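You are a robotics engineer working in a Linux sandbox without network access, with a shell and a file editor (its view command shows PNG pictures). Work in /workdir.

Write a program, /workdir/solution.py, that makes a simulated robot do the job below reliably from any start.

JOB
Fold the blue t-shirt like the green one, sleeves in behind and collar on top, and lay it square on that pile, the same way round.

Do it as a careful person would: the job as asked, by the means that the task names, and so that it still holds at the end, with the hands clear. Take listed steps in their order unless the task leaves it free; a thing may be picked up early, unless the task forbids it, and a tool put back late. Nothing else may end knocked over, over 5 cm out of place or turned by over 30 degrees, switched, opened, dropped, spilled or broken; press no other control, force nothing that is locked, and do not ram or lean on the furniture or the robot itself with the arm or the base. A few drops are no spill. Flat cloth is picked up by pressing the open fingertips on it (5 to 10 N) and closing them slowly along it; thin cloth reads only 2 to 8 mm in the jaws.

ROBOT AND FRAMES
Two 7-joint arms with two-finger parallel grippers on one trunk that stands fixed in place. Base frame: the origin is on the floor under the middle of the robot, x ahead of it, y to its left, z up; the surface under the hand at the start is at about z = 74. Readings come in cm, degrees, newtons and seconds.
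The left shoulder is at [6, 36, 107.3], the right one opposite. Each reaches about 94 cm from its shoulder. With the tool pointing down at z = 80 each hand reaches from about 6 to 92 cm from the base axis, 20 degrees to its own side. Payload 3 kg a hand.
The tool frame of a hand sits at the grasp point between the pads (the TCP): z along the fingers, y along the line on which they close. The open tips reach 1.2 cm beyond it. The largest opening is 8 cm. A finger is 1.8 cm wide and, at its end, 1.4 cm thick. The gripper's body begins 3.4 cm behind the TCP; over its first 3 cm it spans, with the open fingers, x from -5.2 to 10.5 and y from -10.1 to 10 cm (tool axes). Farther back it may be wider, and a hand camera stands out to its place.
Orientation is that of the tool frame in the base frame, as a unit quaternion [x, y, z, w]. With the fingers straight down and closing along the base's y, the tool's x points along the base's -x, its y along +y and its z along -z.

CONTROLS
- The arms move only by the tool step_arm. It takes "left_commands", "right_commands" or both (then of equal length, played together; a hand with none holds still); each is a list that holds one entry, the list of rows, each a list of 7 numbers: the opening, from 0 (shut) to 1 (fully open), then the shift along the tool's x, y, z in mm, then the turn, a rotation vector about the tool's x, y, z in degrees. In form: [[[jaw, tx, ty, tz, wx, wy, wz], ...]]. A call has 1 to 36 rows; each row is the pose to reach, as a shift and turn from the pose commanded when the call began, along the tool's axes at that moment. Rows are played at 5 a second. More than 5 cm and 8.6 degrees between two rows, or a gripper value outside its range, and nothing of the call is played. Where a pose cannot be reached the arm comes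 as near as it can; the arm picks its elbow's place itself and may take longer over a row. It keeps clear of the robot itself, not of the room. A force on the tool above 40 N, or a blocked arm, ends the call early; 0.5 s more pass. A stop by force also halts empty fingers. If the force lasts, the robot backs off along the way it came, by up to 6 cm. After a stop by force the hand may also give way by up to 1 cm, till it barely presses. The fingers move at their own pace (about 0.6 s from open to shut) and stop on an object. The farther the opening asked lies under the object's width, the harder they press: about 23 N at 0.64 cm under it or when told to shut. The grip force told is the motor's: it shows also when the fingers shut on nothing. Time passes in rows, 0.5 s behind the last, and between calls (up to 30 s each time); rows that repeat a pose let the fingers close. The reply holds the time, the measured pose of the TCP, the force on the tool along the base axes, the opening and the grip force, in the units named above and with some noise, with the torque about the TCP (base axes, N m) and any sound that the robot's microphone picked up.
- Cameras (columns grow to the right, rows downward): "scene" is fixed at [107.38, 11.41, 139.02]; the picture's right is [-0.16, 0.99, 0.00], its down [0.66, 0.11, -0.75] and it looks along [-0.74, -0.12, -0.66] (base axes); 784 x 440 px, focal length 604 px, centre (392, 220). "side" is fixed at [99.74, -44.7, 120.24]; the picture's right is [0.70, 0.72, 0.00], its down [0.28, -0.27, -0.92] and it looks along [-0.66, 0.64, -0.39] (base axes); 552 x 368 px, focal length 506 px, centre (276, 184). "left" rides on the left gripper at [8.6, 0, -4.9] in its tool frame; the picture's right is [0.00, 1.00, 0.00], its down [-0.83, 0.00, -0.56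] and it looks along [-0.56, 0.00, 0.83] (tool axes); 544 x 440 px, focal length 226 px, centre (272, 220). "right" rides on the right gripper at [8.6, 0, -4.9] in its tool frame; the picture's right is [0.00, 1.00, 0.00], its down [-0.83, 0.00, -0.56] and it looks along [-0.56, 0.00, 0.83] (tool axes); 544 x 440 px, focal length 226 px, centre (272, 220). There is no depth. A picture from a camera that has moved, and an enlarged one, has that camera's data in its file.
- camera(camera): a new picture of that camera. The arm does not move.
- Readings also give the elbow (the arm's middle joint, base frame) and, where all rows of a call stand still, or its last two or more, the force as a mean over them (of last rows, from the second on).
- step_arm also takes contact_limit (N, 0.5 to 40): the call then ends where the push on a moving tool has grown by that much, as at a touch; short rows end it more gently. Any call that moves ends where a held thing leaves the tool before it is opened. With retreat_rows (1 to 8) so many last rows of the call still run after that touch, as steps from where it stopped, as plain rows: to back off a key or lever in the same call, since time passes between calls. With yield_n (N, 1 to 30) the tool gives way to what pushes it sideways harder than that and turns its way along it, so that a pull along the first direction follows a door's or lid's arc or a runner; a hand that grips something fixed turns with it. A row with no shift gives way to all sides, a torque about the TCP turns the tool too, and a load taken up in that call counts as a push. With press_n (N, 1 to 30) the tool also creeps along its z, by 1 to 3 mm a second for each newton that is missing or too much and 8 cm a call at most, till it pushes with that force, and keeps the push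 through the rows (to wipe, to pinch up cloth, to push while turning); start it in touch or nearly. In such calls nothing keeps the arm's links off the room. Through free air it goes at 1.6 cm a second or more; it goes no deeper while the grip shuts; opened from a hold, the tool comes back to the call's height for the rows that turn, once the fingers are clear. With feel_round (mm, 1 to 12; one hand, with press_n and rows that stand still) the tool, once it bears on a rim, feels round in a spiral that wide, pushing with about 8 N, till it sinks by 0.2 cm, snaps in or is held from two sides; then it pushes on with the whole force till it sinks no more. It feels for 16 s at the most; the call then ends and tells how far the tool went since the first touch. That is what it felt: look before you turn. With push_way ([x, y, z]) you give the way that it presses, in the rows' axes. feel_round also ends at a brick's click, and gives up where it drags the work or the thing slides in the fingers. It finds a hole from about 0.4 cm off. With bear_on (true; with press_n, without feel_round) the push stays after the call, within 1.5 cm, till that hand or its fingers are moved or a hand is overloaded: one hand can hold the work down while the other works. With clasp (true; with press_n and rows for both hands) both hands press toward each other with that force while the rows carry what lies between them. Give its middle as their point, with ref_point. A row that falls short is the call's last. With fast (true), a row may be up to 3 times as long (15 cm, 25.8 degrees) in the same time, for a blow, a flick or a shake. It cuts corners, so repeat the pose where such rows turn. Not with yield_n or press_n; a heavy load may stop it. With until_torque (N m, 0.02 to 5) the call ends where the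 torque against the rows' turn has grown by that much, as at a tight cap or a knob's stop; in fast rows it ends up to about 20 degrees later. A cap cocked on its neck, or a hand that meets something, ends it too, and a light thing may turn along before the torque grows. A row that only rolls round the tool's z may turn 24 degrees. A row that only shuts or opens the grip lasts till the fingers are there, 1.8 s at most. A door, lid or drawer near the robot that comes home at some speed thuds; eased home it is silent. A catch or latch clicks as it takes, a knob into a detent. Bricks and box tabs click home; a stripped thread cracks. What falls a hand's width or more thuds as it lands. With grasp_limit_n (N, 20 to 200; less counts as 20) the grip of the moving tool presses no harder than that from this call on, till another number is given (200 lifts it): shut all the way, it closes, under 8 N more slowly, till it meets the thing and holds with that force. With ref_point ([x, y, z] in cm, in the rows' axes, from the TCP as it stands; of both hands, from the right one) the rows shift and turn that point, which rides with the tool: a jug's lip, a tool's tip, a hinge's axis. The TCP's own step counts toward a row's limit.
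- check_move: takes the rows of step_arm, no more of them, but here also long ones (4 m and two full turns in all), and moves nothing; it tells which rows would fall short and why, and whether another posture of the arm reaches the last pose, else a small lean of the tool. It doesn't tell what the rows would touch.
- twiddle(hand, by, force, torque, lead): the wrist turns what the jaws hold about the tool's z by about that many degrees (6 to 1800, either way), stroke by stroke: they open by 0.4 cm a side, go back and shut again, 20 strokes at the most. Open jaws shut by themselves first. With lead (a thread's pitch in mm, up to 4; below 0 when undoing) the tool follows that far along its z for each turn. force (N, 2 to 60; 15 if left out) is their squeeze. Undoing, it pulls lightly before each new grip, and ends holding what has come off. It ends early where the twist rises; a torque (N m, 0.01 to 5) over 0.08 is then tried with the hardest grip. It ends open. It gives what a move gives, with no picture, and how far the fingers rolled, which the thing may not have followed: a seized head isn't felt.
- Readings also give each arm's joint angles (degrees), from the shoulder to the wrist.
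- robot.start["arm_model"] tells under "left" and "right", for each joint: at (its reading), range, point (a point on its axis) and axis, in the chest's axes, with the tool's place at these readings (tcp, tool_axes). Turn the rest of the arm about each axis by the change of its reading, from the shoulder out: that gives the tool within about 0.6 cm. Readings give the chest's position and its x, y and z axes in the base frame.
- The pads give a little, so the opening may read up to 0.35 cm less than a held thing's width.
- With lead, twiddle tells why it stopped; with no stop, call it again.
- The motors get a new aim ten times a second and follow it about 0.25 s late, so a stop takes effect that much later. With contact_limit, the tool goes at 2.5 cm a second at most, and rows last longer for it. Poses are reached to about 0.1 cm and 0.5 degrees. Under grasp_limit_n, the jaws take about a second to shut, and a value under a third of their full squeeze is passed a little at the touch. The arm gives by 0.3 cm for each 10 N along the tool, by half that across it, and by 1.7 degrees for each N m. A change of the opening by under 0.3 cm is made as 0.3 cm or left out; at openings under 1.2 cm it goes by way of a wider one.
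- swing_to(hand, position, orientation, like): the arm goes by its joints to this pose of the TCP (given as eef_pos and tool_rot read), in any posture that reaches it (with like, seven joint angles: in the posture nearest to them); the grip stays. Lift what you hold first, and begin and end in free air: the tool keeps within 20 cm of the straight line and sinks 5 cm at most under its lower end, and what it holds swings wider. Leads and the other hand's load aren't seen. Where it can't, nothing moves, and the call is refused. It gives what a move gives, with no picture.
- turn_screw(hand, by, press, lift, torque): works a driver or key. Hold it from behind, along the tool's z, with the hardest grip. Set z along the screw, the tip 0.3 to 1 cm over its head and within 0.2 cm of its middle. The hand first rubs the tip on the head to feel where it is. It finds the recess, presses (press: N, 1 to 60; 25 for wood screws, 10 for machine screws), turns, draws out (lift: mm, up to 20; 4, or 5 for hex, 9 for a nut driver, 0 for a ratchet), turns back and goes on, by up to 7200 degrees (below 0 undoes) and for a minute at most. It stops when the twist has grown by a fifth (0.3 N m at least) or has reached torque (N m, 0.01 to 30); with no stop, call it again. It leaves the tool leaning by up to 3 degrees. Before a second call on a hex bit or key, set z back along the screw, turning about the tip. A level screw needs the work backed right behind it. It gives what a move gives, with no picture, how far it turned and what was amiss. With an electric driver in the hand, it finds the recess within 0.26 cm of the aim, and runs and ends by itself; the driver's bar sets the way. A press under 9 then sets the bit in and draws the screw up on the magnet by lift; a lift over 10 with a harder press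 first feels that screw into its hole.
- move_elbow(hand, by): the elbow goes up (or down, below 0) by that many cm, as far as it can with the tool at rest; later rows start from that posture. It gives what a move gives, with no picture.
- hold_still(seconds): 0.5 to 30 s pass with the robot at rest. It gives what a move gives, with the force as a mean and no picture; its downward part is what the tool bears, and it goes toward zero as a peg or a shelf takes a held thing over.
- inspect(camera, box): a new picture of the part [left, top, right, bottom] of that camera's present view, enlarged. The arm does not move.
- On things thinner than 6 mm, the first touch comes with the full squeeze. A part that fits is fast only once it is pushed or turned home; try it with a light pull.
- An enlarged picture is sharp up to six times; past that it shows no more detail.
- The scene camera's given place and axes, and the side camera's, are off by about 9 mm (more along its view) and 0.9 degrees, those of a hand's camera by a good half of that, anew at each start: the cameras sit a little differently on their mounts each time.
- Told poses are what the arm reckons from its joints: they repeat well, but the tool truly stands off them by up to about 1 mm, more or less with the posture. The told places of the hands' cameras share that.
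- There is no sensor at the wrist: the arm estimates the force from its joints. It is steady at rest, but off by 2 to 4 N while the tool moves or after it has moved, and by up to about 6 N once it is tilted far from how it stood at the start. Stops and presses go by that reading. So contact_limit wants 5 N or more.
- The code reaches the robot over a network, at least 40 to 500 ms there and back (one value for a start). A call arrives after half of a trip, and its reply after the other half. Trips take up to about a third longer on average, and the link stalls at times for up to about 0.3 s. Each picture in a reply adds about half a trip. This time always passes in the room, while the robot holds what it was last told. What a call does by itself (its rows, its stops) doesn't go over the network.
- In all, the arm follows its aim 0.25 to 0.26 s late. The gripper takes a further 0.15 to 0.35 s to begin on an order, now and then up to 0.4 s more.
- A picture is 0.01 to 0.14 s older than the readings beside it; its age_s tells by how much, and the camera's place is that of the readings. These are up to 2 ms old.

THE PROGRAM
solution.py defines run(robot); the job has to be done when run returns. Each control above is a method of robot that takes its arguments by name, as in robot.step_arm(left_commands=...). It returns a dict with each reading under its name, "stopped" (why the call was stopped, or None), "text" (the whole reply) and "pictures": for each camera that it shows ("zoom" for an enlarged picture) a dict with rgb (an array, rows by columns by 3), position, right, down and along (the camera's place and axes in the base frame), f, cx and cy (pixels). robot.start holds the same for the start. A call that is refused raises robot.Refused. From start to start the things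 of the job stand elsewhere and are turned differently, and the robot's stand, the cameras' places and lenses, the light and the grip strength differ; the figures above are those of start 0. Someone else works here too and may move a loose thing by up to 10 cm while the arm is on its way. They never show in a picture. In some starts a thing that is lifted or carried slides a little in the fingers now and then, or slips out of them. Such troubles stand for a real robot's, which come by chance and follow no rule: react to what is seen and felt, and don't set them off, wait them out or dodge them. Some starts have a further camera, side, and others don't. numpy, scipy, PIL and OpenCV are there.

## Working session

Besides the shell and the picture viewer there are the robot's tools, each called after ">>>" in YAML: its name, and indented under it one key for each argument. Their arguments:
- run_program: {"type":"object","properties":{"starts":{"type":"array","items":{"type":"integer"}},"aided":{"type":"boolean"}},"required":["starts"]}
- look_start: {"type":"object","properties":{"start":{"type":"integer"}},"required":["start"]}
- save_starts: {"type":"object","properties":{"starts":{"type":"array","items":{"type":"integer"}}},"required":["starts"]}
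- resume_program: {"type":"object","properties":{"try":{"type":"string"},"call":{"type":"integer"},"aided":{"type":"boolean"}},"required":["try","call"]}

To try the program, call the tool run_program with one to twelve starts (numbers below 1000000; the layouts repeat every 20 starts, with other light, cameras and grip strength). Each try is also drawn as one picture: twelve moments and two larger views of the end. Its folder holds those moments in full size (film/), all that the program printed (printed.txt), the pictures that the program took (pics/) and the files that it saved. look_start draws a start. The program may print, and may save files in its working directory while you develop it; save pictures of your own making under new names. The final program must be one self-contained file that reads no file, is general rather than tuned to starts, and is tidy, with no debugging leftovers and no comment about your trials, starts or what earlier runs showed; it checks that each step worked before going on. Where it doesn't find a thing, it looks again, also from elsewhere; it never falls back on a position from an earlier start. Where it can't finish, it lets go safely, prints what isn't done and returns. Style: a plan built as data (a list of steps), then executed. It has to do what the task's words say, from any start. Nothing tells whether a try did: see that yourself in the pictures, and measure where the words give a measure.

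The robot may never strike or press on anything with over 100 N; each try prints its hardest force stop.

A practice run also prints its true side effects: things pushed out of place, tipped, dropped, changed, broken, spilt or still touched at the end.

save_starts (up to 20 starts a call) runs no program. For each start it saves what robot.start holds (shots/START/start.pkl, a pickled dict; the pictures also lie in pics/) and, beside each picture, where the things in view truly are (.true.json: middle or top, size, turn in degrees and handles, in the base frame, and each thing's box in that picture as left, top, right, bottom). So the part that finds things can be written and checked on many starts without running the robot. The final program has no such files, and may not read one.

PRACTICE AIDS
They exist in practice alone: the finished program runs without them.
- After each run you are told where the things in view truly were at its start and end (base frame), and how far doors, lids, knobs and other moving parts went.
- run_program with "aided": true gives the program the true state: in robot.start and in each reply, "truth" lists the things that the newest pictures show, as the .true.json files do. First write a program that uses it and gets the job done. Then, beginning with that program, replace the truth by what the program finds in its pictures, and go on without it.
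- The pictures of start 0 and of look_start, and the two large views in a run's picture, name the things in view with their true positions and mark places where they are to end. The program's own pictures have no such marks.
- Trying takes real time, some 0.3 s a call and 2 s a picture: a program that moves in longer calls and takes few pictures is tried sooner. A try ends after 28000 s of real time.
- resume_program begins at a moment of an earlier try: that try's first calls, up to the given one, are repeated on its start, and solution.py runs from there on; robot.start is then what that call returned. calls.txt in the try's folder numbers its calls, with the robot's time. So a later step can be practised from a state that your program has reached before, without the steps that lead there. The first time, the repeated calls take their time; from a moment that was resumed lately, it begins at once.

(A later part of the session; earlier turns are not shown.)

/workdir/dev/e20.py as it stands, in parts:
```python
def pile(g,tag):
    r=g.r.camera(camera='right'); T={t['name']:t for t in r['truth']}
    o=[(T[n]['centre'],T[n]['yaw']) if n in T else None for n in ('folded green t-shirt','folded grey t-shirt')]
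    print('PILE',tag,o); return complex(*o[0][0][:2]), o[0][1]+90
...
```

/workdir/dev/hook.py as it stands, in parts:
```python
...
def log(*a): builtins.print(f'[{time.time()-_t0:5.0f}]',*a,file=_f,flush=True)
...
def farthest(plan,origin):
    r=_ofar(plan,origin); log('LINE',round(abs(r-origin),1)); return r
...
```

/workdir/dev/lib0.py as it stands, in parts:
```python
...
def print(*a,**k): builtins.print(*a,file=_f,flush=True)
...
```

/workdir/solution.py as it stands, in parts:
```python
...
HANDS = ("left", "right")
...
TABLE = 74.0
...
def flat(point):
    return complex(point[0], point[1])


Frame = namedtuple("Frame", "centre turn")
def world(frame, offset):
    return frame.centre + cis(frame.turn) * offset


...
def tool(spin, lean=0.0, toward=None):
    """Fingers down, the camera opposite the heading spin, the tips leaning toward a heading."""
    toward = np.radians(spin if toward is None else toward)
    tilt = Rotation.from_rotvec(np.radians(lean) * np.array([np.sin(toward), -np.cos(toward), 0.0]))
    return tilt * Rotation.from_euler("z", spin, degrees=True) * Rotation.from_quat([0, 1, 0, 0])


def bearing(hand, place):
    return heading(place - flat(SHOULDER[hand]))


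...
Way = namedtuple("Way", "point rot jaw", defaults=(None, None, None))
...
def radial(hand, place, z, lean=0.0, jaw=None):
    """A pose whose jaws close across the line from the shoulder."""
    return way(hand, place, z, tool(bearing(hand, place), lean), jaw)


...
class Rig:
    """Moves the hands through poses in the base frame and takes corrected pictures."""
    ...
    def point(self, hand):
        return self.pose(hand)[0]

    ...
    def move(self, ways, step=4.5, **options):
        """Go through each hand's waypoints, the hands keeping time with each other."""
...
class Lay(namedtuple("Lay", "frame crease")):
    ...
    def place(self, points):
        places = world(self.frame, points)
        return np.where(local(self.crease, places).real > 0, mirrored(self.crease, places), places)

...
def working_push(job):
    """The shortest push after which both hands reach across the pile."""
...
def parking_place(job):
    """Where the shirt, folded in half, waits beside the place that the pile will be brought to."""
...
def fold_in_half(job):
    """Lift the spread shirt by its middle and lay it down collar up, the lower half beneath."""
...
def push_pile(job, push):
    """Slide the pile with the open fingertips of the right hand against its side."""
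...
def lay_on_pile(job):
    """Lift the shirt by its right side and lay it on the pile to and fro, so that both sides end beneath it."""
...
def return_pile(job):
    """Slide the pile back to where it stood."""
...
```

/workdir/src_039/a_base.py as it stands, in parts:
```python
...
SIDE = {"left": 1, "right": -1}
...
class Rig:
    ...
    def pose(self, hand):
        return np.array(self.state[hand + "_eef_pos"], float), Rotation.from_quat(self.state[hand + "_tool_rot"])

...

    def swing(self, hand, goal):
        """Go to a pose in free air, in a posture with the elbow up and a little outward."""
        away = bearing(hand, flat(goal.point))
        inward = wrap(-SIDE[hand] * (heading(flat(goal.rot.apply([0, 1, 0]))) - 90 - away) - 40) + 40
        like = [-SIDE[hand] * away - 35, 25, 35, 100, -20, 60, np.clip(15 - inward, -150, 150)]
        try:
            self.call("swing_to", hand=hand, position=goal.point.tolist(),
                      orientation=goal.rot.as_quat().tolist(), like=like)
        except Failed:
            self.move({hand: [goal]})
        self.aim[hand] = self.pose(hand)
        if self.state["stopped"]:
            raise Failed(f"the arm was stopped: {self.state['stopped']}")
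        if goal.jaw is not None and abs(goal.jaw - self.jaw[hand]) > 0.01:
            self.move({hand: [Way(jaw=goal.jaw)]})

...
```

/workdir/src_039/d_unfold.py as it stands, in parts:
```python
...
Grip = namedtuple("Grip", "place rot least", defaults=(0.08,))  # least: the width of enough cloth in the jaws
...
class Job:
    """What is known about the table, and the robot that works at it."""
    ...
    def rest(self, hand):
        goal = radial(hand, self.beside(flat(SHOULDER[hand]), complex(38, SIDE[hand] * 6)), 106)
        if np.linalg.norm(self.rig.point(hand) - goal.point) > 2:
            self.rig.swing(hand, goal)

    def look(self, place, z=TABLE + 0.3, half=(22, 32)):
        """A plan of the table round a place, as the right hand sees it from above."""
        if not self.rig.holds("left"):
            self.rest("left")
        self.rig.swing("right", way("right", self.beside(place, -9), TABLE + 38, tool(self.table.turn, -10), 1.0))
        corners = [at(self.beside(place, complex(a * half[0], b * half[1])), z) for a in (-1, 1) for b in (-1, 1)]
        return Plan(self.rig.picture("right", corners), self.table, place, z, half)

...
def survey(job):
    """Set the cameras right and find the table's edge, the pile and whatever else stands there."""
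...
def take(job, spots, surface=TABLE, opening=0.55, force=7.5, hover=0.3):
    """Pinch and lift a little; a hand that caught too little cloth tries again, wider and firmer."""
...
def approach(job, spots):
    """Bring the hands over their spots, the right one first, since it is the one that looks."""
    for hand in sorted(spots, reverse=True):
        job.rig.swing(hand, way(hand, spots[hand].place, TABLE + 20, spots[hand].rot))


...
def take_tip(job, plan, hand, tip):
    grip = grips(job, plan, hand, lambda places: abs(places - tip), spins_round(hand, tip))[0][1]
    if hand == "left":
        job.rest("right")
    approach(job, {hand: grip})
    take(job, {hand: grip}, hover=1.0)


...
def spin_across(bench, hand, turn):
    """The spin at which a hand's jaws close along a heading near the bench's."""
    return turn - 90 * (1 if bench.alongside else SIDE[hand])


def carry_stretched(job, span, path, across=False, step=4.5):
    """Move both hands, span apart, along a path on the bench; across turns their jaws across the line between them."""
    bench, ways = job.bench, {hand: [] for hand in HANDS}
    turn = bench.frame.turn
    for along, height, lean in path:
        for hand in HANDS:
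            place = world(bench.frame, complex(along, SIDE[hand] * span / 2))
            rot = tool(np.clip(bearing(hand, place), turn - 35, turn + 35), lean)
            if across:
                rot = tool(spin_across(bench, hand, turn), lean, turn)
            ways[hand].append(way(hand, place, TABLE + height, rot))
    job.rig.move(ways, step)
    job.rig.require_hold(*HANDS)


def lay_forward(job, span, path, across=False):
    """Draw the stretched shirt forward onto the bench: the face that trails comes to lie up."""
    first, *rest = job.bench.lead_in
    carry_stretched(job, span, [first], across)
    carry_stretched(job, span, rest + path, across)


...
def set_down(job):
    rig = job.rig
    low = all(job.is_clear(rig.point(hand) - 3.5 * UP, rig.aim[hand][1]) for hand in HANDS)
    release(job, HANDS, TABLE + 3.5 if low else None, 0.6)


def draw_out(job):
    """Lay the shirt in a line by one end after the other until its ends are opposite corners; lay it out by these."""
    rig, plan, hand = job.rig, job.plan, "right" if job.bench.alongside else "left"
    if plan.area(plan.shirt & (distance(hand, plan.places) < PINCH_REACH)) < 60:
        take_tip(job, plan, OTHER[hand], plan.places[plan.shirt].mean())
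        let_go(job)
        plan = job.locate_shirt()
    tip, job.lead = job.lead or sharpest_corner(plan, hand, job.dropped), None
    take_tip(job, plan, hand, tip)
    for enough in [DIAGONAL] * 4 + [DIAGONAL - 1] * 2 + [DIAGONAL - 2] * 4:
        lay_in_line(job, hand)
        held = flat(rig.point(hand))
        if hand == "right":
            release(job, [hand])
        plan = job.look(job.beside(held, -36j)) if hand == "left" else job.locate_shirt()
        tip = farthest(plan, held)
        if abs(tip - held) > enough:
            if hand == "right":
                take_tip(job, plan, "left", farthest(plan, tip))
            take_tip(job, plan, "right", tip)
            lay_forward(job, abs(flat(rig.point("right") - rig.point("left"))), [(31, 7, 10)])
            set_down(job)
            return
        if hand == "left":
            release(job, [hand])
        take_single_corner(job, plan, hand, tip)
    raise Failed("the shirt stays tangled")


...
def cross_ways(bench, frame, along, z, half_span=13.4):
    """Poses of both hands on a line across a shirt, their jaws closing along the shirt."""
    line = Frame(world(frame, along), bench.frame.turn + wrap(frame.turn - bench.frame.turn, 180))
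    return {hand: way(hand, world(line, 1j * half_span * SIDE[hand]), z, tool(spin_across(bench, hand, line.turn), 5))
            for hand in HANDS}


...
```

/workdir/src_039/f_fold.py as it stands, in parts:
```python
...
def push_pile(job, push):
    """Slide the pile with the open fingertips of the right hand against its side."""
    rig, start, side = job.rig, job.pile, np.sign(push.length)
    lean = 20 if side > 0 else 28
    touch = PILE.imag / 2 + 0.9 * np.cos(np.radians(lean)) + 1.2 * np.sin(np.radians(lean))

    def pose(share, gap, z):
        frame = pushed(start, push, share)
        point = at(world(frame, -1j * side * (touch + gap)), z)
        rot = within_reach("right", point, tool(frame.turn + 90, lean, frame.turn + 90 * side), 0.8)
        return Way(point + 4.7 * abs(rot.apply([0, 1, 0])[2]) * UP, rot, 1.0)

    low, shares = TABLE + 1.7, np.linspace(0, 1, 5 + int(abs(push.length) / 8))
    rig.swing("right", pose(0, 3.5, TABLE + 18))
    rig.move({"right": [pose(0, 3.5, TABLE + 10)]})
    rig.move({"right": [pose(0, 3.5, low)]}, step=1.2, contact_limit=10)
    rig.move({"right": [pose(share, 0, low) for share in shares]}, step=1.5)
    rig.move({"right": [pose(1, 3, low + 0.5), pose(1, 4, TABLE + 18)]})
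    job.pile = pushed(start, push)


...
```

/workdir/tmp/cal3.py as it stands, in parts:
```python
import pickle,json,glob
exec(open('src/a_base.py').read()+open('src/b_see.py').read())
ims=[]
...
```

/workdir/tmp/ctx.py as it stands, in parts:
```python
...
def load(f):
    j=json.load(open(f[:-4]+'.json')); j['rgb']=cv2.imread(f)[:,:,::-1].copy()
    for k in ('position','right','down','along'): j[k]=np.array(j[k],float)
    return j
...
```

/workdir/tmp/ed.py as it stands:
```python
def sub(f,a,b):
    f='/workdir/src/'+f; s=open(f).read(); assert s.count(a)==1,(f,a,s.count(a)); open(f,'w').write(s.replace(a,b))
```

View /workdir/tmp/v.jpg

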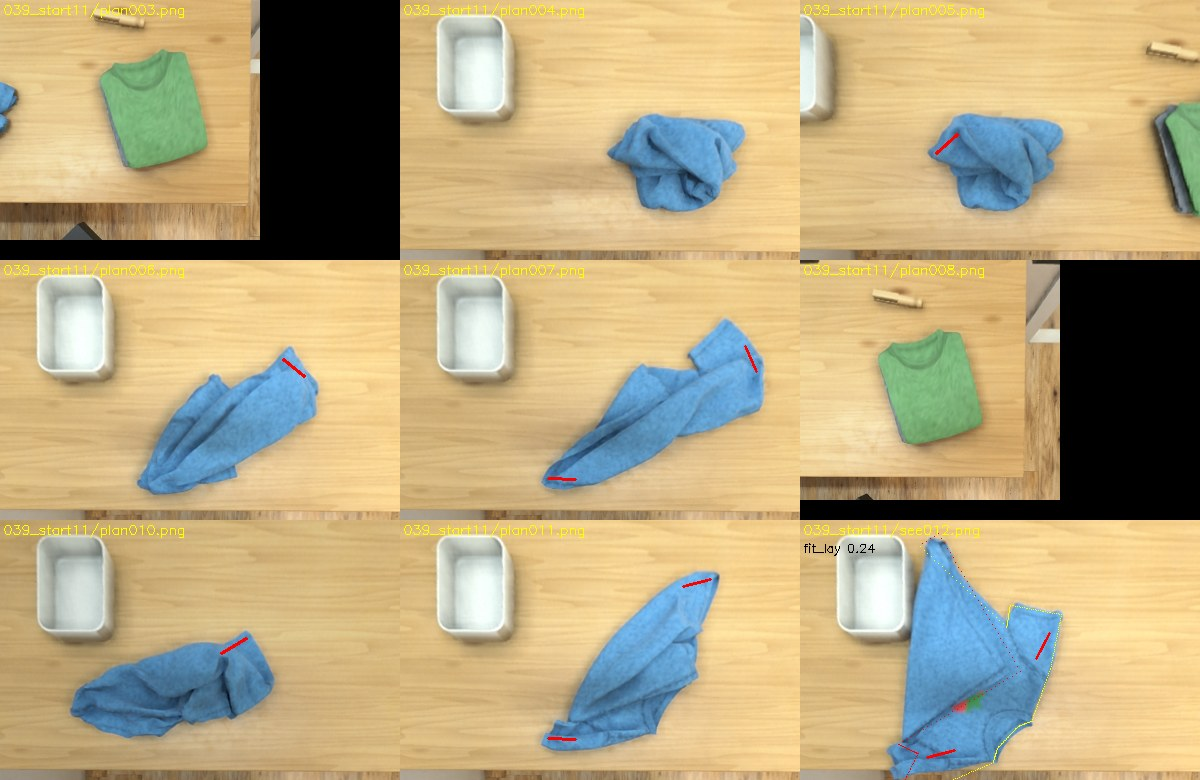

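```bash
cd /workdir; cat tmp/ed.py; cat dev/dry.py; python - <<'E'
import pickle,sys
s=pickle.load(open('/workdir/runs/039_start11/state012.pkl','rb'))
print({k:v for k,v in s.items() if k!='others'}, len(s['others']))
import numpy as np
o=(s['others']-s['table'][0])/np.exp(1j*np.radians(s['table'][1])); print(o.real.min(),o.real.max(),o.imag.min(),o.imag.max())
E
```

```text
def sub(f,a,b):
    f='/workdir/src/'+f; s=open(f).read(); assert s.count(a)==1,(f,a,s.count(a)); open(f,'w').write(s.replace(a,b))

def at(place, z): return np.array([place.real, place.imag, max(z,TABLE+11)], float)
def _pinch(self, spots, surface=TABLE, *a):
    self.move({hand: [Way(at(place, surface + 12), rot, 0.0)] for hand, (place, rot) in spots.items()})
Rig.pinch=_pinch; Rig.require_hold=lambda *a:None; Rig.width=lambda self,h:0.7
def release(rig,hands,z=None,jaw=0.5): rig.move({h:[Way(rig.point(h)+5*UP,within_reach(h,rig.point(h)+5*UP,rig.aim[h][1]),jaw)] for h in hands})
Job.is_clear=lambda *a:True
def run(robot):
  try:
    job=Job(robot); survey(job); log('MIDDLE',job.middle)
    def attempt(name,f):
        log('TRY',name)
        try: f()
        except Failed:
            for h in HANDS:
                with suppress(Failed): job.rest(h)
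    def hem():
        spots={h:Grip(flat(p.point),p.rot) for h,p in cross_ways(Frame(complex(job.edge+5,job.middle),0),3.4,TABLE+2,14).items()}
        approach(job,spots); take(job,spots)
    attempt('toward',lambda:(hem(),lay_toward_robot(job,28)))
    attempt('edge',lambda:(hem(),draw_over_edge(job,28,min(35,87-job.edge),True)))
    job.pile0=job.pile
    for collar,x in ((-180,86),(0,42)):
        job.pile=job.pile0; job.collar=collar; job.shirt=Frame(complex(x,job.middle),collar+3)
        job.rest('left'); job.rest('right')
        attempt('half',lambda:fold_in_half(job))
        job.pile=arc(job.pile,*working_place(job.pile)); job.shirt=parking_place(job)
        job.look(job.pile.centre)
        attempt('pile',lambda:lay_on_pile(job))
  except Exception: log(traceback.format_exc())
{'table': (np.complex128(36.48670990922595-36.486709909225944j), -45), 'pile': (np.complex128(22.24660741575994-78.43936597944551j), np.float64(-29.0)), 'home': None, 'collar': 0, 'mount': {'left': (array([0.26312891, 0.08893254, 0.79868586]), np.float64(-0.010012515644555695)), 'right': (array([-0.12442225, -0.71644943, -0.46669044]), np.float64(-0.0014265335235378032))}} 508
25.999999999999854 44.399999999999864 34.39999999999999 52.000000000000014
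```

```bash
cd /workdir; python - <<'E'
exec(open('tmp/ed.py').read())
sub('d_unfold.py','''            rot = tool(np.clip(bearing(hand, place), turn - 35, turn + 35), lean)
            if across:
                rot = tool(spin_across(bench, hand, turn), lean, turn)
''','''            spin = spin_across(bench, hand, turn) if across else np.clip(bearing(hand, place), turn - 35, turn + 35)
            before_right_arm = hand == "left" and place.imag < -28 and height > 20
            rot = tool(spin, 40, -85) if before_right_arm else tool(spin, lean, turn if across else spin)
''')
sub('d_unfold.py','''                take_tip(job, plan, "left", farthest(plan, tip))
''','''                take_tip(job, plan, "left", farthest(plan, tip))
                plan = job.look(tip)
                tip = farthest(plan, flat(rig.point("left")))
''')
E
cat > dev/dry.py <<'E'

import os
def at(place, z): return np.array([place.real, place.imag, max(z,TABLE+10)], float)
def _pinch(self, hands, *a): self.move({hand: [Way(jaw=0.0)] for hand in hands})
Rig.pinch=_pinch; Rig.require_hold=lambda *a:None; Rig.width=lambda self,h:0.7
Job.is_clear=lambda *a:True
def run(robot):
  try:
    job=Job(robot); survey(job); b=job.bench; variant=int(os.getcwd().split('start')[-1])//20 if 'start' in os.getcwd() else int(np.random.randint(4)); log('VARIANT',variant,os.getcwd())
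    def attempt(name,f):
        log('TRY',name)
        try: f()
        except Failed:
            with suppress(Failed): job.rig.move({'left':[radial('left',complex(50,0),120)]})
            for h in HANDS:
                with suppress(Failed): job.rest(h)
    def hem(along,turn):
        spots={h:Grip(flat(p.point),p.rot) for h,p in cross_ways(b,Frame(world(b.frame,along),b.frame.turn+turn),3.4,TABLE+2,14).items()}
        approach(job,spots); take(job,spots)
    def two(l,r):
        spots={h:Grip(p,tool(bearing(h,p))) for h,p in (('left',l),('right',r))}
        approach(job,spots); take(job,spots)
    def lays():
        attempt('diag',lambda:(two(59-22j,58-62j),lay_forward(job,40+variant*2,[(31,7,10)]),set_down(job)))
        job.look(b.view)
        attempt('shoulders',lambda:(two(59-18j,60-48j),lay_forward(job,30+variant*2,[(33,7,10)]),set_down(job)))
        job.look(b.view)
        attempt('hem',lambda:(hem(-7+variant,6-4*variant),lay_forward(job, 28, [(24, 8, 10), (26, 17, 10)], across=True),carry_stretched(job,28,[(33,7,10)],True),set_down(job)))
    def folds():
        job.collar=-180; job.shirt=Frame(world(b.frame,35),b.frame.turn-180+6-4*variant)
        job.look(b.view)
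        attempt('half',lambda:fold_in_half(job))
        park=parking_place(job); job.look(park.centre)
        home=job.pile
        attempt('push',lambda:push_pile(job,working_push(job)))
        job.shirt=Frame(park.centre,park.turn+6-4*variant)
        job.look(job.pile.centre)
        attempt('pile',lambda:lay_on_pile(job))
        job.look(job.pile.centre); job.home=home
        attempt('return',lambda:return_pile(job))
    for f in ((lays,folds) if variant%2 else (folds,lays)): f()
  except Exception: log(traceback.format_exc())
E
sed -i 's/^LIMIT=.*/LIMIT=600/' dev/hook.py; cat src/[a-f]_*.py dev/hook.py dev/dry.py > solution.py
```

```text
(no output)
```

>>> run_program:
  starts: [11,31,51,71]

```text
start 11: the program ran to its end; ended at 205 s after 136 calls; force stops 0; side effects: none; picture: runs/040_start11/film.png
truly, at the start (base frame, cm): blue t-shirt middle [50.5, -47.7, 76.6], its own corners (two of the hem, then the upper outer ends) [[50.6, -49.6, 74.1], [54.4, -44.1, 74.1], [56.8, -40.6, 74.5], [46.5, -56.8, 74.1]], the middle of its top edge [60.9, -42.9, 74.1], 24% lying open; folded green t-shirt middle [21.7, -77.9, 77.1], turned -119.0 degrees; folded grey t-shirt middle [23.2, -77.7, 75.0], turned -122.0 degrees
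truly, at the end (base frame, cm): blue t-shirt middle [50.5, -47.7, 76.6], its own corners (two of the hem, then the upper outer ends) [[50.6, -49.6, 74.1], [54.4, -44.1, 74.1], [56.8, -40.6, 74.5], [46.5, -56.8, 74.1]], the middle of its top edge [60.9, -42.9, 74.1], 24% lying open; tub middle [88.7, -31.5, 76.5], turned -135.0 degrees

start 31: the program ran to its end; ended at 211 s after 138 calls; force stops 0; side effects: none; picture: runs/040_start31/film.png
truly, at the start (base frame, cm): blue t-shirt middle [50.4, -47.7, 76.6], its own corners (two of the hem, then the upper outer ends) [[50.6, -49.6, 74.1], [54.4, -44.1, 74.1], [56.8, -40.7, 74.5], [46.5, -56.8, 74.1]], the middle of its top edge [60.9, -42.9, 74.1], 24% lying open; folded green t-shirt middle [21.6, -77.9, 77.1], turned -119.0 degrees; folded grey t-shirt middle [23.1, -77.7, 75.0], turned -122.0 degrees; wooden peg middle [40.6, -86.6, 74.8], turned -55.0 degrees
truly, at the end (base frame, cm): blue t-shirt middle [50.4, -47.7, 76.6], its own corners (two of the hem, then the upper outer ends) [[50.6, -49.6, 74.1], [54.4, -44.1, 74.1], [56.8, -40.7, 74.5], [46.5, -56.8, 74.1]], the middle of its top edge [60.9, -42.9, 74.1], 24% lying open; folded green t-shirt middle [21.6, -77.9, 77.1], turned -119.0 degrees; folded grey t-shirt middle [23.1, -77.7, 75.0], turned -122.0 degrees; wooden peg middle [40.6, -86.6, 74.8], turned -55.0 degrees

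start 51: the program ran to its end; ended at 194 s after 121 calls; force stops 0; side effects: none; picture: runs/040_start51/film.png
truly, at the start (base frame, cm): blue t-shirt middle [50.4, -47.7, 76.6], its own corners (two of the hem, then the upper outer ends) [[50.6, -49.6, 74.1], [54.4, -44.1, 74.1], [56.8, -40.7, 74.5], [46.5, -56.8, 74.1]], the middle of its top edge [60.9, -42.9, 74.1], 24% lying open
truly, at the end (base frame, cm): blue t-shirt middle [50.4, -47.7, 76.6], its own corners (two of the hem, then the upper outer ends) [[50.6, -49.6, 74.1], [54.4, -44.1, 74.1], [56.8, -40.7, 74.5], [46.5, -56.8, 74.1]], the middle of its top edge [60.9, -42.9, 74.1], 24% lying open; tub middle [88.7, -31.5, 76.5], turned -135.0 degrees

start 71: the program ran to its end; ended at 213 s after 138 calls; force stops 0; side effects: none; picture: runs/040_start71/film.png
truly, at the start (base frame, cm): blue t-shirt middle [50.5, -47.7, 76.6], its own corners (two of the hem, then the upper outer ends) [[50.6, -49.6, 74.1], [54.4, -44.1, 74.1], [56.8, -40.6, 74.5], [46.5, -56.8, 74.1]], the middle of its top edge [60.9, -42.9, 74.1], 24% lying open
truly, at the end (base frame, cm): blue t-shirt middle [50.5, -47.7, 76.6], its own corners (two of the hem, then the upper outer ends) [[50.6, -49.6, 74.1], [54.4, -44.1, 74.1], [56.8, -40.6, 74.5], [46.5, -56.8, 74.1]], the middle of its top edge [60.9, -42.9, 74.1], 24% lying open; folded green t-shirt middle [21.7, -77.9, 77.1], turned -119.0 degrees; folded grey t-shirt middle [23.2, -77.7, 75.0], turned -122.0 degrees; wooden peg middle [40.7, -86.6, 74.8], turned -55.0 degrees
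```

```bash
cd /workdir; for s in 11 31 51 71; do echo; grep -E "VARIANT|TRY|FAILED|FOLLOW|leant|short|Trace|Error" runs/040_start$s/log.txt | cut -c1-420; done
```

```text
[   21] VARIANT 0 /workdir/runs/040_start11
[   25] TRY half
[   54] TRY push
[   79] TRY pile
[   87] FOLLOW True
[   92] FOLLOW True
[  133] TRY return
[  152] TRY diag
[  185] TRY shoulders
[  219] TRY hem

[   21] VARIANT 1 /workdir/runs/040_start31
[   21] TRY diag
[   52] TRY shoulders
[   83] TRY hem
[  119] TRY half
[  152] TRY push
[  181] TRY pile
[  191] FOLLOW True
[  195] FOLLOW True
[  234] TRY return

[   21] VARIANT 2 /workdir/runs/040_start51
[   25] TRY half
[   57] TRY push
[   74] 60s step_ push_pile<attempt<folds r:[28.4,-60.8,85.3]F[1,-1,0]w7.98q[-164,22,99,168,-7,19,-91]  right hand out of reach, approached as far as the arm can: row 2 (row 2: joint 1 at its end (1 is at the shoulder); short by 2.7 cm and 0.0 degrees)
[   76] FAILED push_pile<attempt<folds a hand fell short of its pose
[   86] TRY pile
[   95] FOLLOW True
[  107] FOLLOW False
[  112] FOLLOW False
[  118] FOLLOW False
[  123] FOLLOW False
[  128] FOLLOW False
[  133] FOLLOW False
[  143] 95s step_ lay_on_pile<attempt<folds l:[26.4,-55.8,113.1]F[0,0,1]w0.00q[80,69,-16,32,-28,7,47] r:[32.6,-72.0,113.2]F[1,-1,-1]w0.00q[6,-33,-50,129,-25,75,-150]  left hand out of reach, approached as far as the arm can: row 29 (row 29: the arm is stretched; short by 2.4 cm and 6.0 degrees) the right upper arm leant on something, up to 14 N
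[  146] FAILED lay_on_pile<attempt<folds a hand fell short of its pose
[  162] TRY return
[  162] TRY diag
[  195] TRY shoulders
[  227] TRY hem

[   21] VARIANT 3 /workdir/runs/040_start71
[   21] TRY diag
[   52] TRY shoulders
[   80] TRY hem
[  116] TRY half
[  149] TRY push
[  178] TRY pile
[  188] FOLLOW True
[  193] FOLLOW True
[  231] TRY return
```

View /workdir/runs/040_start31/film.png

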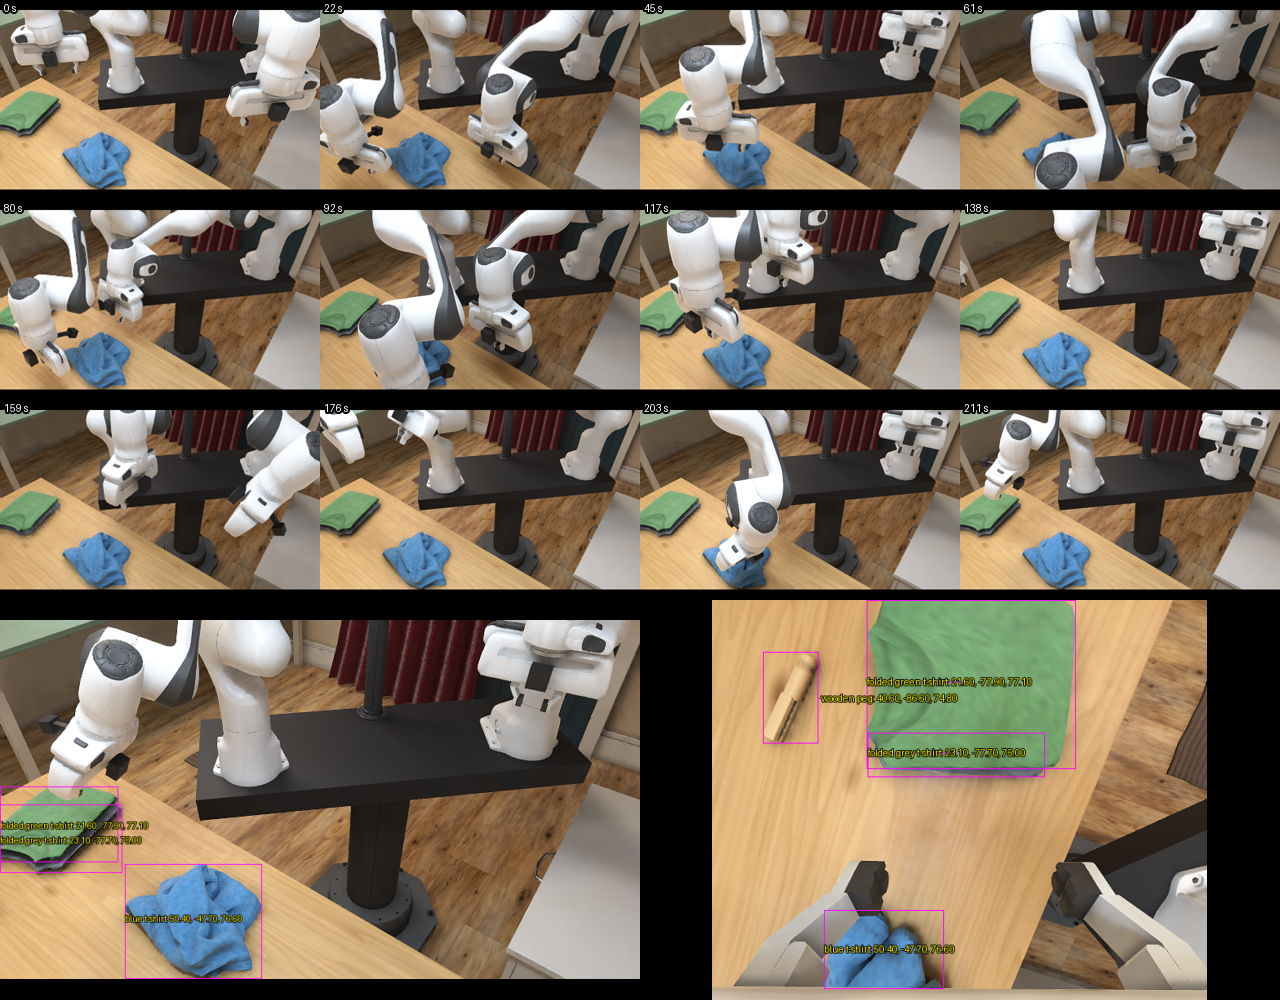

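```bash
cd /workdir; for s in 11 31 51 71; do echo; grep -E "push_pile" runs/040_start$s/log.txt | cut -c1-140; done; echo; sed -n '/TRY pile/,/TRY return/p' runs/040_start11/log.txt | grep -v FILM | cut -c1-230; grep -h "push_pile" runs/033_start2[09]/log.txt | cut -c1-140
```

```text
[   59] 52s swing swing<push_pile<attempt r:[15.5,-90.9,92.0]F[0,-1,0]w8.00q[-125,29,45,111,-9,64,-137] 
[   60] 53s step_ push_pile<attempt<folds r:[15.4,-91.0,84.1]F[-1,-1,0]w8.00q[-122,38,41,112,-15,57,-136] 
[   62] 54s step_ push_pile<attempt<folds r:[15.4,-91.0,84.1]F[-1,-1,0]w8.00q[-122,38,41,112,-15,56,-135] 
[   68] 60s step_ push_pile<attempt<folds r:[34.2,-58.2,84.1]F[0,-2,1]w8.00q[-135,12,92,164,33,14,-111] 
[   72] 63s step_ push_pile<attempt<folds r:[31.0,-60.4,92.0]F[-1,1,-2]w8.00q[-164,69,96,161,-63,57,-46] 
[  135] 116s swing swing<push_pile<return_pile r:[54.9,-43.8,91.9]F[2,-1,2]w7.98q[-26,17,23,120,-24,70,-23] 
[  136] 116s step_ push_pile<return_pile<attempt r:[54.9,-43.9,84.1]F[1,1,1]w7.98q[-26,26,23,120,-31,63,-18] 
[  139] 118s step_ push_pile<return_pile<attempt r:[54.9,-43.9,84.1]F[1,2,1]w7.98q[-26,26,23,120,-30,63,-18] 
[  147] 124s step_ push_pile<return_pile<attempt r:[26.9,-68.7,84.0]F[1,0,1]w7.98q[-53,4,-4,156,-78,24,-46] 
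[  150] 126s step_ push_pile<return_pile<attempt r:[28.6,-65.1,92.0]F[1,1,0]w7.98q[-49,-16,2,163,-52,33,-66] 

[  158] 137s swing swing<push_pile<attempt r:[15.3,-90.6,92.0]F[-1,0,2]w7.99q[-126,28,46,112,-9,64,-137] 
[  160] 138s step_ push_pile<attempt<folds r:[15.4,-90.4,84.1]F[-2,-1,1]w7.99q[-122,36,40,113,-14,56,-136] 
[  162] 139s step_ push_pile<attempt<folds r:[15.4,-90.5,84.0]F[-2,-1,1]w7.99q[-122,36,41,113,-14,56,-136] 
[  169] 146s step_ push_pile<attempt<folds r:[34.3,-57.8,84.0]F[-2,-2,-1]w7.99q[-134,11,93,164,36,15,-112] 
[  174] 148s step_ push_pile<attempt<folds r:[31.0,-60.2,92.1]F[-1,-2,1]w7.99q[-164,68,96,161,-62,56,-45] 
[  236] 200s swing swing<push_pile<return_pile r:[54.8,-43.4,92.0]F[1,2,-2]w7.96q[-27,17,25,120,-25,70,-23] 
[  239] 202s step_ push_pile<return_pile<attempt r:[54.7,-43.6,84.0]F[1,1,-2]w7.96q[-25,26,22,121,-30,62,-18] 
[  242] 203s step_ push_pile<return_pile<attempt r:[54.7,-43.6,84.0]F[1,1,-2]w7.96q[-25,26,22,121,-30,62,-18] 
[  249] 209s step_ push_pile<return_pile<attempt r:[26.6,-68.3,84.1]F[3,0,-2]w7.96q[-52,3,-4,157,-79,24,-46] 
[  252] 211s step_ push_pile<return_pile<attempt r:[28.4,-64.6,92.1]F[1,0,-1]w7.96q[-48,-17,2,164,-52,33,-66] 

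[   60] 49s swing swing<push_pile<attempt r:[15.2,-90.3,92.0]F[2,0,-1]w7.98q[-126,28,46,113,-8,64,-137] 
[   62] 50s step_ push_pile<attempt<folds r:[15.1,-90.3,84.1]F[1,-3,2]w7.98q[-122,36,40,113,-13,56,-136] 
[   64] 51s step_ push_pile<attempt<folds r:[15.1,-90.3,84.0]F[1,-1,0]w7.98q[-122,36,40,114,-13,56,-136] 
[   71] 58s step_ push_pile<attempt<folds r:[31.0,-59.0,83.9]F[1,-1,1]w7.98q[-151,10,104,166,37,17,-118] 
[   74] 60s step_ push_pile<attempt<folds r:[28.4,-60.8,85.3]F[1,-1,0]w7.98q[-164,22,99,168,-7,19,-91]  right hand out of reach, approached 
[   76] FAILED push_pile<attempt<folds a hand fell short of its pose

[  155] 138s swing swing<push_pile<attempt r:[14.4,-90.1,92.0]F[2,0,1]w8.00q[-125,26,43,114,-6,63,-138] 
[  156] 139s step_ push_pile<attempt<folds r:[14.4,-90.0,84.1]F[1,0,2]w8.00q[-121,34,38,115,-11,54,-137] 
[  159] 140s step_ push_pile<attempt<folds r:[14.4,-90.0,84.1]F[2,1,2]w8.00q[-121,34,38,115,-11,54,-137] 
[  167] 147s step_ push_pile<attempt<folds r:[34.2,-57.8,84.0]F[2,-1,2]w8.00q[-117,-1,80,161,60,23,-128] 
[  171] 149s step_ push_pile<attempt<folds r:[30.9,-60.1,92.0]F[2,-1,1]w8.00q[-105,-32,58,162,62,56,-131] 
[  234] 201s swing swing<push_pile<return_pile r:[55.1,-44.0,92.0]F[0,2,-1]w7.97q[-27,17,25,119,-25,71,-22] 
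[  236] 203s step_ push_pile<return_pile<attempt r:[55.1,-43.9,84.0]F[2,4,-1]w7.97q[-25,26,22,120,-30,63,-17] 
[  240] 204s step_ push_pile<return_pile<attempt r:[55.1,-44.0,84.0]F[0,2,0]w7.97q[-26,26,22,120,-30,63,-17] 
[  247] 211s step_ push_pile<return_pile<attempt r:[26.5,-68.2,83.9]F[0,2,0]w7.97q[-52,3,-4,157,-76,25,-46] 
[  250] 212s step_ push_pile<return_pile<attempt r:[28.4,-64.6,91.8]F[1,2,-2]w7.97q[-48,-16,2,164,-51,34,-65] 

[   79] TRY pile
[   81] 71s swing swing<take_tuck_line<lay_on_pile r:[48.0,-34.0,100.0]F[0,-1,0]w8.00q[1,-16,1,148,1,48,-49] 
[   84] 74s swing swing<take_tuck_line<lay_on_pile l:[60.4,-6.4,100.0]F[0,-1,0]w3.20q[-4,40,46,88,-3,64,-92] 
[   85] 75s step_ take_tuck_line<lay_on_pile<attempt r:[47.9,-34.1,88.0]F[-1,1,1]w8.00q[1,0,2,152,-1,28,-48] 
[   87] FOLLOW True
[   89] 78s step_ take<take_tuck_line<lay_on_pile l:[58.3,-21.3,84.2]F[1,0,1]w5.30q[20,65,38,64,-10,57,-85] r:[47.9,-34.0,84.0]F[1,-1,1]w5.30q[1,7,1,152,-1,21,-47] 
[   89] 78s step_ take<take_tuck_line<lay_on_pile l:[58.2,-21.3,84.0]F[0,0,1]w5.30q[20,65,38,64,-10,57,-85] r:[47.9,-34.0,84.0]F[1,-1,1]w5.30q[1,7,1,152,-1,21,-47] 
[   90] 80s step_ _pinch<take<take_tuck_line l:[58.2,-21.3,84.0]F[0,0,1]w0.00q[20,65,38,64,-10,57,-85] r:[47.9,-34.1,84.0]F[1,-1,1]w0.00q[1,7,1,152,-1,21,-47] 
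[   91] 81s step_ take<take_tuck_line<lay_on_pile l:[58.2,-21.3,84.0]F[0,0,1]w0.00q[20,65,38,64,-10,57,-85] r:[47.9,-34.0,84.0]F[1,-1,1]w0.00q[1,7,1,152,-1,21,-47] 
[   92] FOLLOW True
[   98] 88s step_ lay_on_pile<attempt<folds l:[33.9,-47.6,113.3]F[0,-2,-1]w0.00q[67,47,10,55,-27,39,32] r:[43.1,-60.9,113.3]F[0,0,0]w0.00q[2,-24,-31,130,-13,71,-148] 
[  103] 92s hold_ lay_on_pile<attempt<folds 
[  111] 98s step_ lay_on_pile<attempt<folds l:[32.1,-48.8,84.1]F[0,-1,0]w0.00q[73,71,-2,54,-29,14,45] r:[41.2,-62.2,84.0]F[1,0,1]w0.00q[-4,10,-30,149,14,23,-171] 
[  116] 101s step_ release<lay_on_pile<attempt l:[32.0,-48.8,94.1]F[2,-1,0]w3.20q[72,59,1,61,-28,19,42] r:[40.9,-62.3,94.1]F[0,0,0]w3.20q[-3,-8,-34,148,-7,39,-156] 
[  120] 104s step_ lay_on_pile<attempt<folds l:[47.1,-22.9,100.0]F[0,-2,-1]w3.20q[36,25,21,106,-16,27,10] 
[  125] 106s swing swing<rest<look l:[37.1,13.4,106.0]F[0,-1,-2]w3.20q[35,-28,1,149,0,59,0] 
[  130] 111s swing swing<look<folds r:[36.7,-45.6,112.0]F[0,-1,1]w3.20q[-21,-37,1,145,5,81,23] 
[  131] 113s step_ swing<look<folds r:[36.7,-45.6,111.9]F[0,-1,1]w7.98q[-21,-37,1,145,5,81,23] 
[  133] PIC p007 look<folds<run
[  133] PLAN 7 (((36.5-36.5j) -45) (43.1-52j) 74.3 (22 32)) {}
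[  133] TRY return
```

```bash
cd /workdir; python - <<'E'
exec(open('tmp/ed.py').read())
sub('a_base.py','''    def swing(self, hand, goal):
        """Go to a pose in free air, in a posture with the elbow up and a little outward."""''','''    def swing(self, hand, goal, outward=35):
        """Go to a pose in free air, in a posture with the elbow up and turned outward."""''')
sub('a_base.py','''[-SIDE[hand] * away - 35, 25, 35, 100,''','''[-SIDE[hand] * away - outward, 25, outward, 100,''')
sub('f_fold.py','''    rig.swing("right", pose(0, 3.5, TABLE + 18))''','''    rig.swing("right", pose(0, 3.5, TABLE + 18), outward=0)''')
E
cat > dev/dry2.py <<'E'

import os
def at(place, z): return np.array([place.real, place.imag, max(z,TABLE+7)], float)
_tool=tool; FLIP=[0]
def tool(spin,lean=0.0,toward=None):
    if sys._getframe(1).f_code.co_name=='pose': spin-=180*FLIP[0]
    return _tool(spin,lean,toward)
def run(robot):
  try:
    job=Job(robot); survey(job); b=job.bench; variant=int(os.getcwd().split('start')[-1])//20; log('VARIANT',variant,os.getcwd())
    home=job.pile
    for k in range(3):
        FLIP[0]=variant%2; job.pile=Frame(home.centre,home.turn+3*(k-1)); job.look(job.pile.centre)
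        log('TRY push')
        with suppress(Failed): push_pile(job,working_push(job))
        job.look(job.pile.centre)
  except Exception: log(traceback.format_exc())
E
cat src/[a-f]_*.py dev/hook.py dev/dry2.py > solution.py
```

```text
(no output)
```

>>> run_program:
  starts: [11,31,51,71]

```text
start 11: the program ran to its end; ended at 79 s after 58 calls; force stops 0; side effects: none; picture: runs/041_start11/film.png
truly, at the start (base frame, cm): blue t-shirt middle [50.5, -47.7, 76.6], its own corners (two of the hem, then the upper outer ends) [[50.6, -49.6, 74.1], [54.4, -44.1, 74.1], [56.8, -40.6, 74.5], [46.5, -56.8, 74.1]], the middle of its top edge [60.9, -42.9, 74.1], 24% lying open; folded green t-shirt middle [21.7, -77.9, 77.1], turned -119.0 degrees; folded grey t-shirt middle [23.2, -77.7, 75.0], turned -122.0 degrees
truly, at the end (base frame, cm): blue t-shirt middle [50.5, -47.7, 76.6], its own corners (two of the hem, then the upper outer ends) [[50.6, -49.6, 74.1], [54.4, -44.1, 74.1], [56.8, -40.6, 74.5], [46.5, -56.8, 74.1]], the middle of its top edge [60.9, -42.9, 74.1], 24% lying open

start 31: the program ran to its end; ended at 70 s after 58 calls; force stops 0; side effects: none; picture: runs/041_start31/film.png
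truly, at the start (base frame, cm): blue t-shirt middle [50.4, -47.7, 76.6], its own corners (two of the hem, then the upper outer ends) [[50.6, -49.6, 74.1], [54.4, -44.1, 74.1], [56.8, -40.7, 74.5], [46.5, -56.8, 74.1]], the middle of its top edge [60.9, -42.9, 74.1], 24% lying open; folded green t-shirt middle [21.6, -77.9, 77.1], turned -119.0 degrees; folded grey t-shirt middle [23.1, -77.7, 75.0], turned -122.0 degrees; wooden peg middle [40.6, -86.6, 74.8], turned -55.0 degrees
truly, at the end (base frame, cm): blue t-shirt middle [50.4, -47.7, 76.6], its own corners (two of the hem, then the upper outer ends) [[50.6, -49.6, 74.1], [54.4, -44.1, 74.1], [56.8, -40.7, 74.5], [46.5, -56.8, 74.1]], the middle of its top edge [60.9, -42.9, 74.1], 24% lying open

start 51: the program ran to its end; ended at 79 s after 58 calls; force stops 0; side effects: none; picture: runs/041_start51/film.png
truly, at the start (base frame, cm): blue t-shirt middle [50.4, -47.7, 76.6], its own corners (two of the hem, then the upper outer ends) [[50.6, -49.6, 74.1], [54.4, -44.1, 74.1], [56.8, -40.7, 74.5], [46.5, -56.8, 74.1]], the middle of its top edge [60.9, -42.9, 74.1], 24% lying open
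truly, at the end (base frame, cm): blue t-shirt middle [50.4, -47.7, 76.6], its own corners (two of the hem, then the upper outer ends) [[50.6, -49.6, 74.1], [54.4, -44.1, 74.1], [56.8, -40.7, 74.5], [46.5, -56.8, 74.1]], the middle of its top edge [60.9, -42.9, 74.1], 24% lying open

start 71: the program ran to its end; ended at 74 s after 58 calls; force stops 0; side effects: none; picture: runs/041_start71/film.png
truly, at the start (base frame, cm): blue t-shirt middle [50.5, -47.7, 76.6], its own corners (two of the hem, then the upper outer ends) [[50.6, -49.6, 74.1], [54.4, -44.1, 74.1], [56.8, -40.6, 74.5], [46.5, -56.8, 74.1]], the middle of its top edge [60.9, -42.9, 74.1], 24% lying open
truly, at the end (base frame, cm): blue t-shirt middle [50.5, -47.7, 76.6], its own corners (two of the hem, then the upper outer ends) [[50.6, -49.6, 74.1], [54.4, -44.1, 74.1], [56.8, -40.6, 74.5], [46.5, -56.8, 74.1]], the middle of its top edge [60.9, -42.9, 74.1], 24% lying open
```

```bash
cd /workdir; for s in 11 31 51 71; do echo; grep -E "VARIANT|push_pile|FAILED|Error" runs/041_start$s/log.txt | cut -c1-240; done
```

```text
[   16] VARIANT 0 /workdir/runs/041_start11
[   22] 16s swing swing<push_pile<run r:[14.2,-90.2,92.0]F[0,-1,0]w8.00q[-98,20,14,114,9,63,-145] 
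[   24] 17s step_ push_pile<run<<module> r:[14.2,-90.2,84.0]F[0,-1,1]w8.00q[-99,28,15,115,7,53,-146] 
[   28] 19s step_ push_pile<run<<module> r:[14.3,-90.2,80.9]F[-1,-1,1]w8.00q[-98,32,14,115,6,50,-146] 
[   36] 26s step_ push_pile<run<<module> r:[34.7,-57.1,80.9]F[-1,-1,0]w8.00q[-85,10,49,160,59,13,-130] 
[   39] 28s step_ push_pile<run<<module> r:[31.4,-59.4,91.9]F[-1,0,-1]w8.00q[-88,-24,43,163,54,46,-124] 
[   52] 39s swing swing<push_pile<run r:[14.8,-90.6,92.0]F[-2,0,2]w8.00q[-100,21,16,112,7,64,-146] 
[   54] 40s step_ push_pile<run<<module> r:[14.9,-90.7,84.0]F[0,0,0]w8.00q[-98,30,15,113,6,54,-147] 
[   57] 42s step_ push_pile<run<<module> r:[14.9,-90.6,81.0]F[-2,0,0]w8.00q[-99,33,16,113,4,51,-146] 
[   65] 50s step_ push_pile<run<<module> r:[36.1,-57.1,80.8]F[-1,-1,0]w8.00q[-85,12,49,159,54,12,-125] 
[   68] 52s step_ push_pile<run<<module> r:[32.8,-59.4,91.8]F[-1,-1,-1]w8.00q[-88,-22,45,162,54,45,-123] 
[   81] 63s swing swing<push_pile<run r:[15.5,-91.0,92.0]F[-1,1,0]w8.00q[-100,22,17,111,6,64,-148] 
[   82] 64s step_ push_pile<run<<module> r:[15.5,-91.0,84.0]F[-2,-1,1]w8.00q[-98,30,16,112,4,55,-148] 
[   85] 66s step_ push_pile<run<<module> r:[15.5,-90.9,81.0]F[-1,-2,2]w8.00q[-99,34,17,112,2,52,-147] 
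[   93] 72s step_ push_pile<run<<module> r:[34.8,-57.3,80.9]F[0,-2,0]w8.00q[-87,10,50,160,58,13,-129] 
[   97] 74s step_ push_pile<run<<module> r:[31.5,-59.6,92.0]F[-1,-1,-1]w8.00q[-89,-24,44,163,54,47,-125] 

[   16] VARIANT 1 /workdir/runs/041_start31
[   20] 15s swing swing<push_pile<run r:[14.4,-90.1,92.0]F[-2,0,3]w7.99q[-110,22,27,114,3,62,38] 
[   22] 16s step_ push_pile<run<<module> r:[14.5,-90.1,84.1]F[-1,1,2]w7.99q[-107,30,24,115,0,53,38] 
[   26] 18s step_ push_pile<run<<module> r:[14.5,-90.1,81.1]F[0,0,1]w7.99q[-107,34,24,115,-2,50,38] 
[   35] 26s step_ push_pile<run<<module> r:[36.5,-56.9,81.0]F[0,0,1]w7.99q[-97,15,60,160,46,8,62] 
[   38] 28s step_ push_pile<run<<module> r:[33.2,-59.3,92.0]F[-2,-1,1]w7.99q[-100,-29,57,160,61,52,53] 
[   51] 36s swing swing<push_pile<run r:[15.1,-90.5,92.0]F[-2,-2,0]w7.99q[-103,22,21,112,5,64,34] 
[   52] 37s step_ push_pile<run<<module> r:[15.1,-90.6,84.0]F[0,-1,1]w7.99q[-101,30,18,113,3,54,34] 
[   56] 40s step_ push_pile<run<<module> r:[15.0,-90.5,81.1]F[0,-1,2]w7.99q[-101,33,18,113,2,51,34] 
[   63] 46s step_ push_pile<run<<module> r:[35.2,-57.3,81.0]F[0,-2,0]w7.99q[-88,11,52,160,56,12,53] 
[   66] 48s step_ push_pile<run<<module> r:[32.0,-59.6,91.9]F[-2,-1,0]w7.99q[-92,-25,47,162,55,48,55] 
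[   77] 56s swing swing<push_pile<run r:[15.7,-90.9,92.0]F[-1,-1,2]w7.99q[-89,22,6,111,10,65,28] 
[   78] 57s step_ push_pile<run<<module> r:[15.8,-90.8,84.0]F[-2,-2,1]w7.99q[-88,29,5,112,10,56,27] 
[   82] 59s step_ push_pile<run<<module> r:[15.8,-90.8,81.1]F[-1,0,0]w7.99q[-87,33,5,111,10,53,26] 
[   88] 66s step_ push_pile<run<<module> r:[33.8,-57.5,80.9]F[-2,0,1]w7.99q[-72,8,36,160,63,16,46] 
[   92] 67s step_ push_pile<run<<module> r:[30.5,-59.9,91.9]F[-1,-2,2]w7.99q[-75,-21,28,164,46,43,59] 

[   16] VARIANT 2 /workdir/runs/041_start51
[   22] 17s swing swing<push_pile<run r:[14.3,-89.9,92.0]F[0,-1,2]w8.00q[-97,20,13,114,9,63,-147] 
[   24] 18s step_ push_pile<run<<module> r:[14.3,-89.9,84.2]F[1,0,-2]w8.00q[-98,28,14,116,7,53,-147] 
[   28] 20s step_ push_pile<run<<module> r:[14.3,-89.8,81.0]F[0,-1,3]w8.00q[-98,32,14,115,6,50,-147] 
[   35] 26s step_ push_pile<run<<module> r:[32.9,-57.9,81.0]F[2,-3,1]w8.00q[-82,8,43,161,61,15,-133] 
[   39] 28s step_ push_pile<run<<module> r:[29.6,-60.2,91.9]F[2,1,-2]w8.00q[-87,-24,39,164,51,47,-126] 
[   54] 40s swing swing<push_pile<run r:[15.0,-90.2,92.0]F[1,0,3]w8.00q[-98,21,15,113,7,64,-148] 
[   55] 40s step_ push_pile<run<<module> r:[15.0,-90.3,84.1]F[0,0,2]w8.00q[-99,29,16,114,5,54,-148] 
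[   58] 43s step_ push_pile<run<<module> r:[15.0,-90.2,81.0]F[1,-1,0]w8.00q[-98,32,15,114,5,51,-148] 
[   65] 49s step_ push_pile<run<<module> r:[34.4,-57.8,81.0]F[-1,0,1]w8.00q[-86,10,48,160,59,14,-131] 
[   69] 51s step_ push_pile<run<<module> r:[31.0,-60.1,92.0]F[2,0,-1]w8.00q[-88,-23,42,162,53,47,-125] 
[   83] 63s swing swing<push_pile<run r:[15.6,-90.6,92.0]F[0,2,2]w8.00q[-100,22,18,112,5,64,-149] 
[   84] 64s step_ push_pile<run<<module> r:[15.6,-90.6,84.0]F[0,0,0]w8.00q[-98,30,16,112,3,56,-149] 
[   87] 66s step_ push_pile<run<<module> r:[15.6,-90.5,81.0]F[0,0,1]w8.00q[-97,33,15,112,3,52,-149] 
[   95] 72s step_ push_pile<run<<module> r:[33.0,-58.0,81.0]F[0,0,0]w8.00q[-87,8,48,161,59,15,-132] 
[   98] 74s step_ push_pile<run<<module> r:[29.8,-60.4,91.9]F[1,-2,0]w8.00q[-90,-24,41,163,52,48,-126] 

[   18] VARIANT 3 /workdir/runs/041_start71
[   23] 16s swing swing<push_pile<run r:[13.8,-89.8,92.0]F[1,0,0]w8.00q[-110,21,26,115,4,62,36] 
[   25] 17s step_ push_pile<run<<module> r:[14.0,-89.8,83.9]F[1,0,0]w8.00q[-108,29,24,116,0,53,37] 
[   28] 19s step_ push_pile<run<<module> r:[14.0,-89.8,81.0]F[2,-1,1]w8.00q[-107,33,23,115,0,50,37] 
[   37] 26s step_ push_pile<run<<module> r:[35.6,-57.7,80.9]F[0,-1,0]w8.00q[-96,14,58,160,48,9,60] 
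[   41] 28s step_ push_pile<run<<module> r:[32.3,-59.8,91.9]F[0,0,0]w8.00q[-100,-28,56,161,60,51,53] 
[   52] 37s swing swing<push_pile<run r:[14.5,-90.2,92.0]F[2,0,1]w8.00q[-105,21,22,113,4,63,34] 
[   53] 38s step_ push_pile<run<<module> r:[14.6,-90.2,83.9]F[2,0,0]w8.00q[-102,30,19,114,3,54,34] 
[   57] 40s step_ push_pile<run<<module> r:[14.6,-90.2,81.0]F[2,-1,1]w8.00q[-103,33,19,114,1,51,34] 
[   64] 47s step_ push_pile<run<<module> r:[34.2,-57.9,80.9]F[0,-1,1]w8.00q[-92,11,54,161,56,12,52] 
[   68] 49s step_ push_pile<run<<module> r:[30.8,-60.1,91.8]F[1,-2,0]w8.00q[-94,-26,48,162,56,49,54] 
[   79] 58s swing swing<push_pile<run r:[15.2,-90.5,92.0]F[1,0,0]w8.00q[-104,22,22,112,4,64,32] 
[   80] 59s step_ push_pile<run<<module> r:[15.2,-90.5,84.0]F[2,0,2]w8.00q[-101,30,19,112,2,56,32] 
[   84] 61s step_ push_pile<run<<module> r:[15.2,-90.5,81.0]F[2,-1,2]w8.00q[-102,34,19,112,0,53,33] 
[   91] 68s step_ push_pile<run<<module> r:[32.7,-58.0,81.2]F[0,0,1]w8.00q[-93,8,53,162,59,15,48] 
[   95] 70s step_ push_pile<run<<module> r:[29.4,-60.3,92.2]F[1,0,0]w8.00q[-94,-27,45,164,55,50,52] 
```

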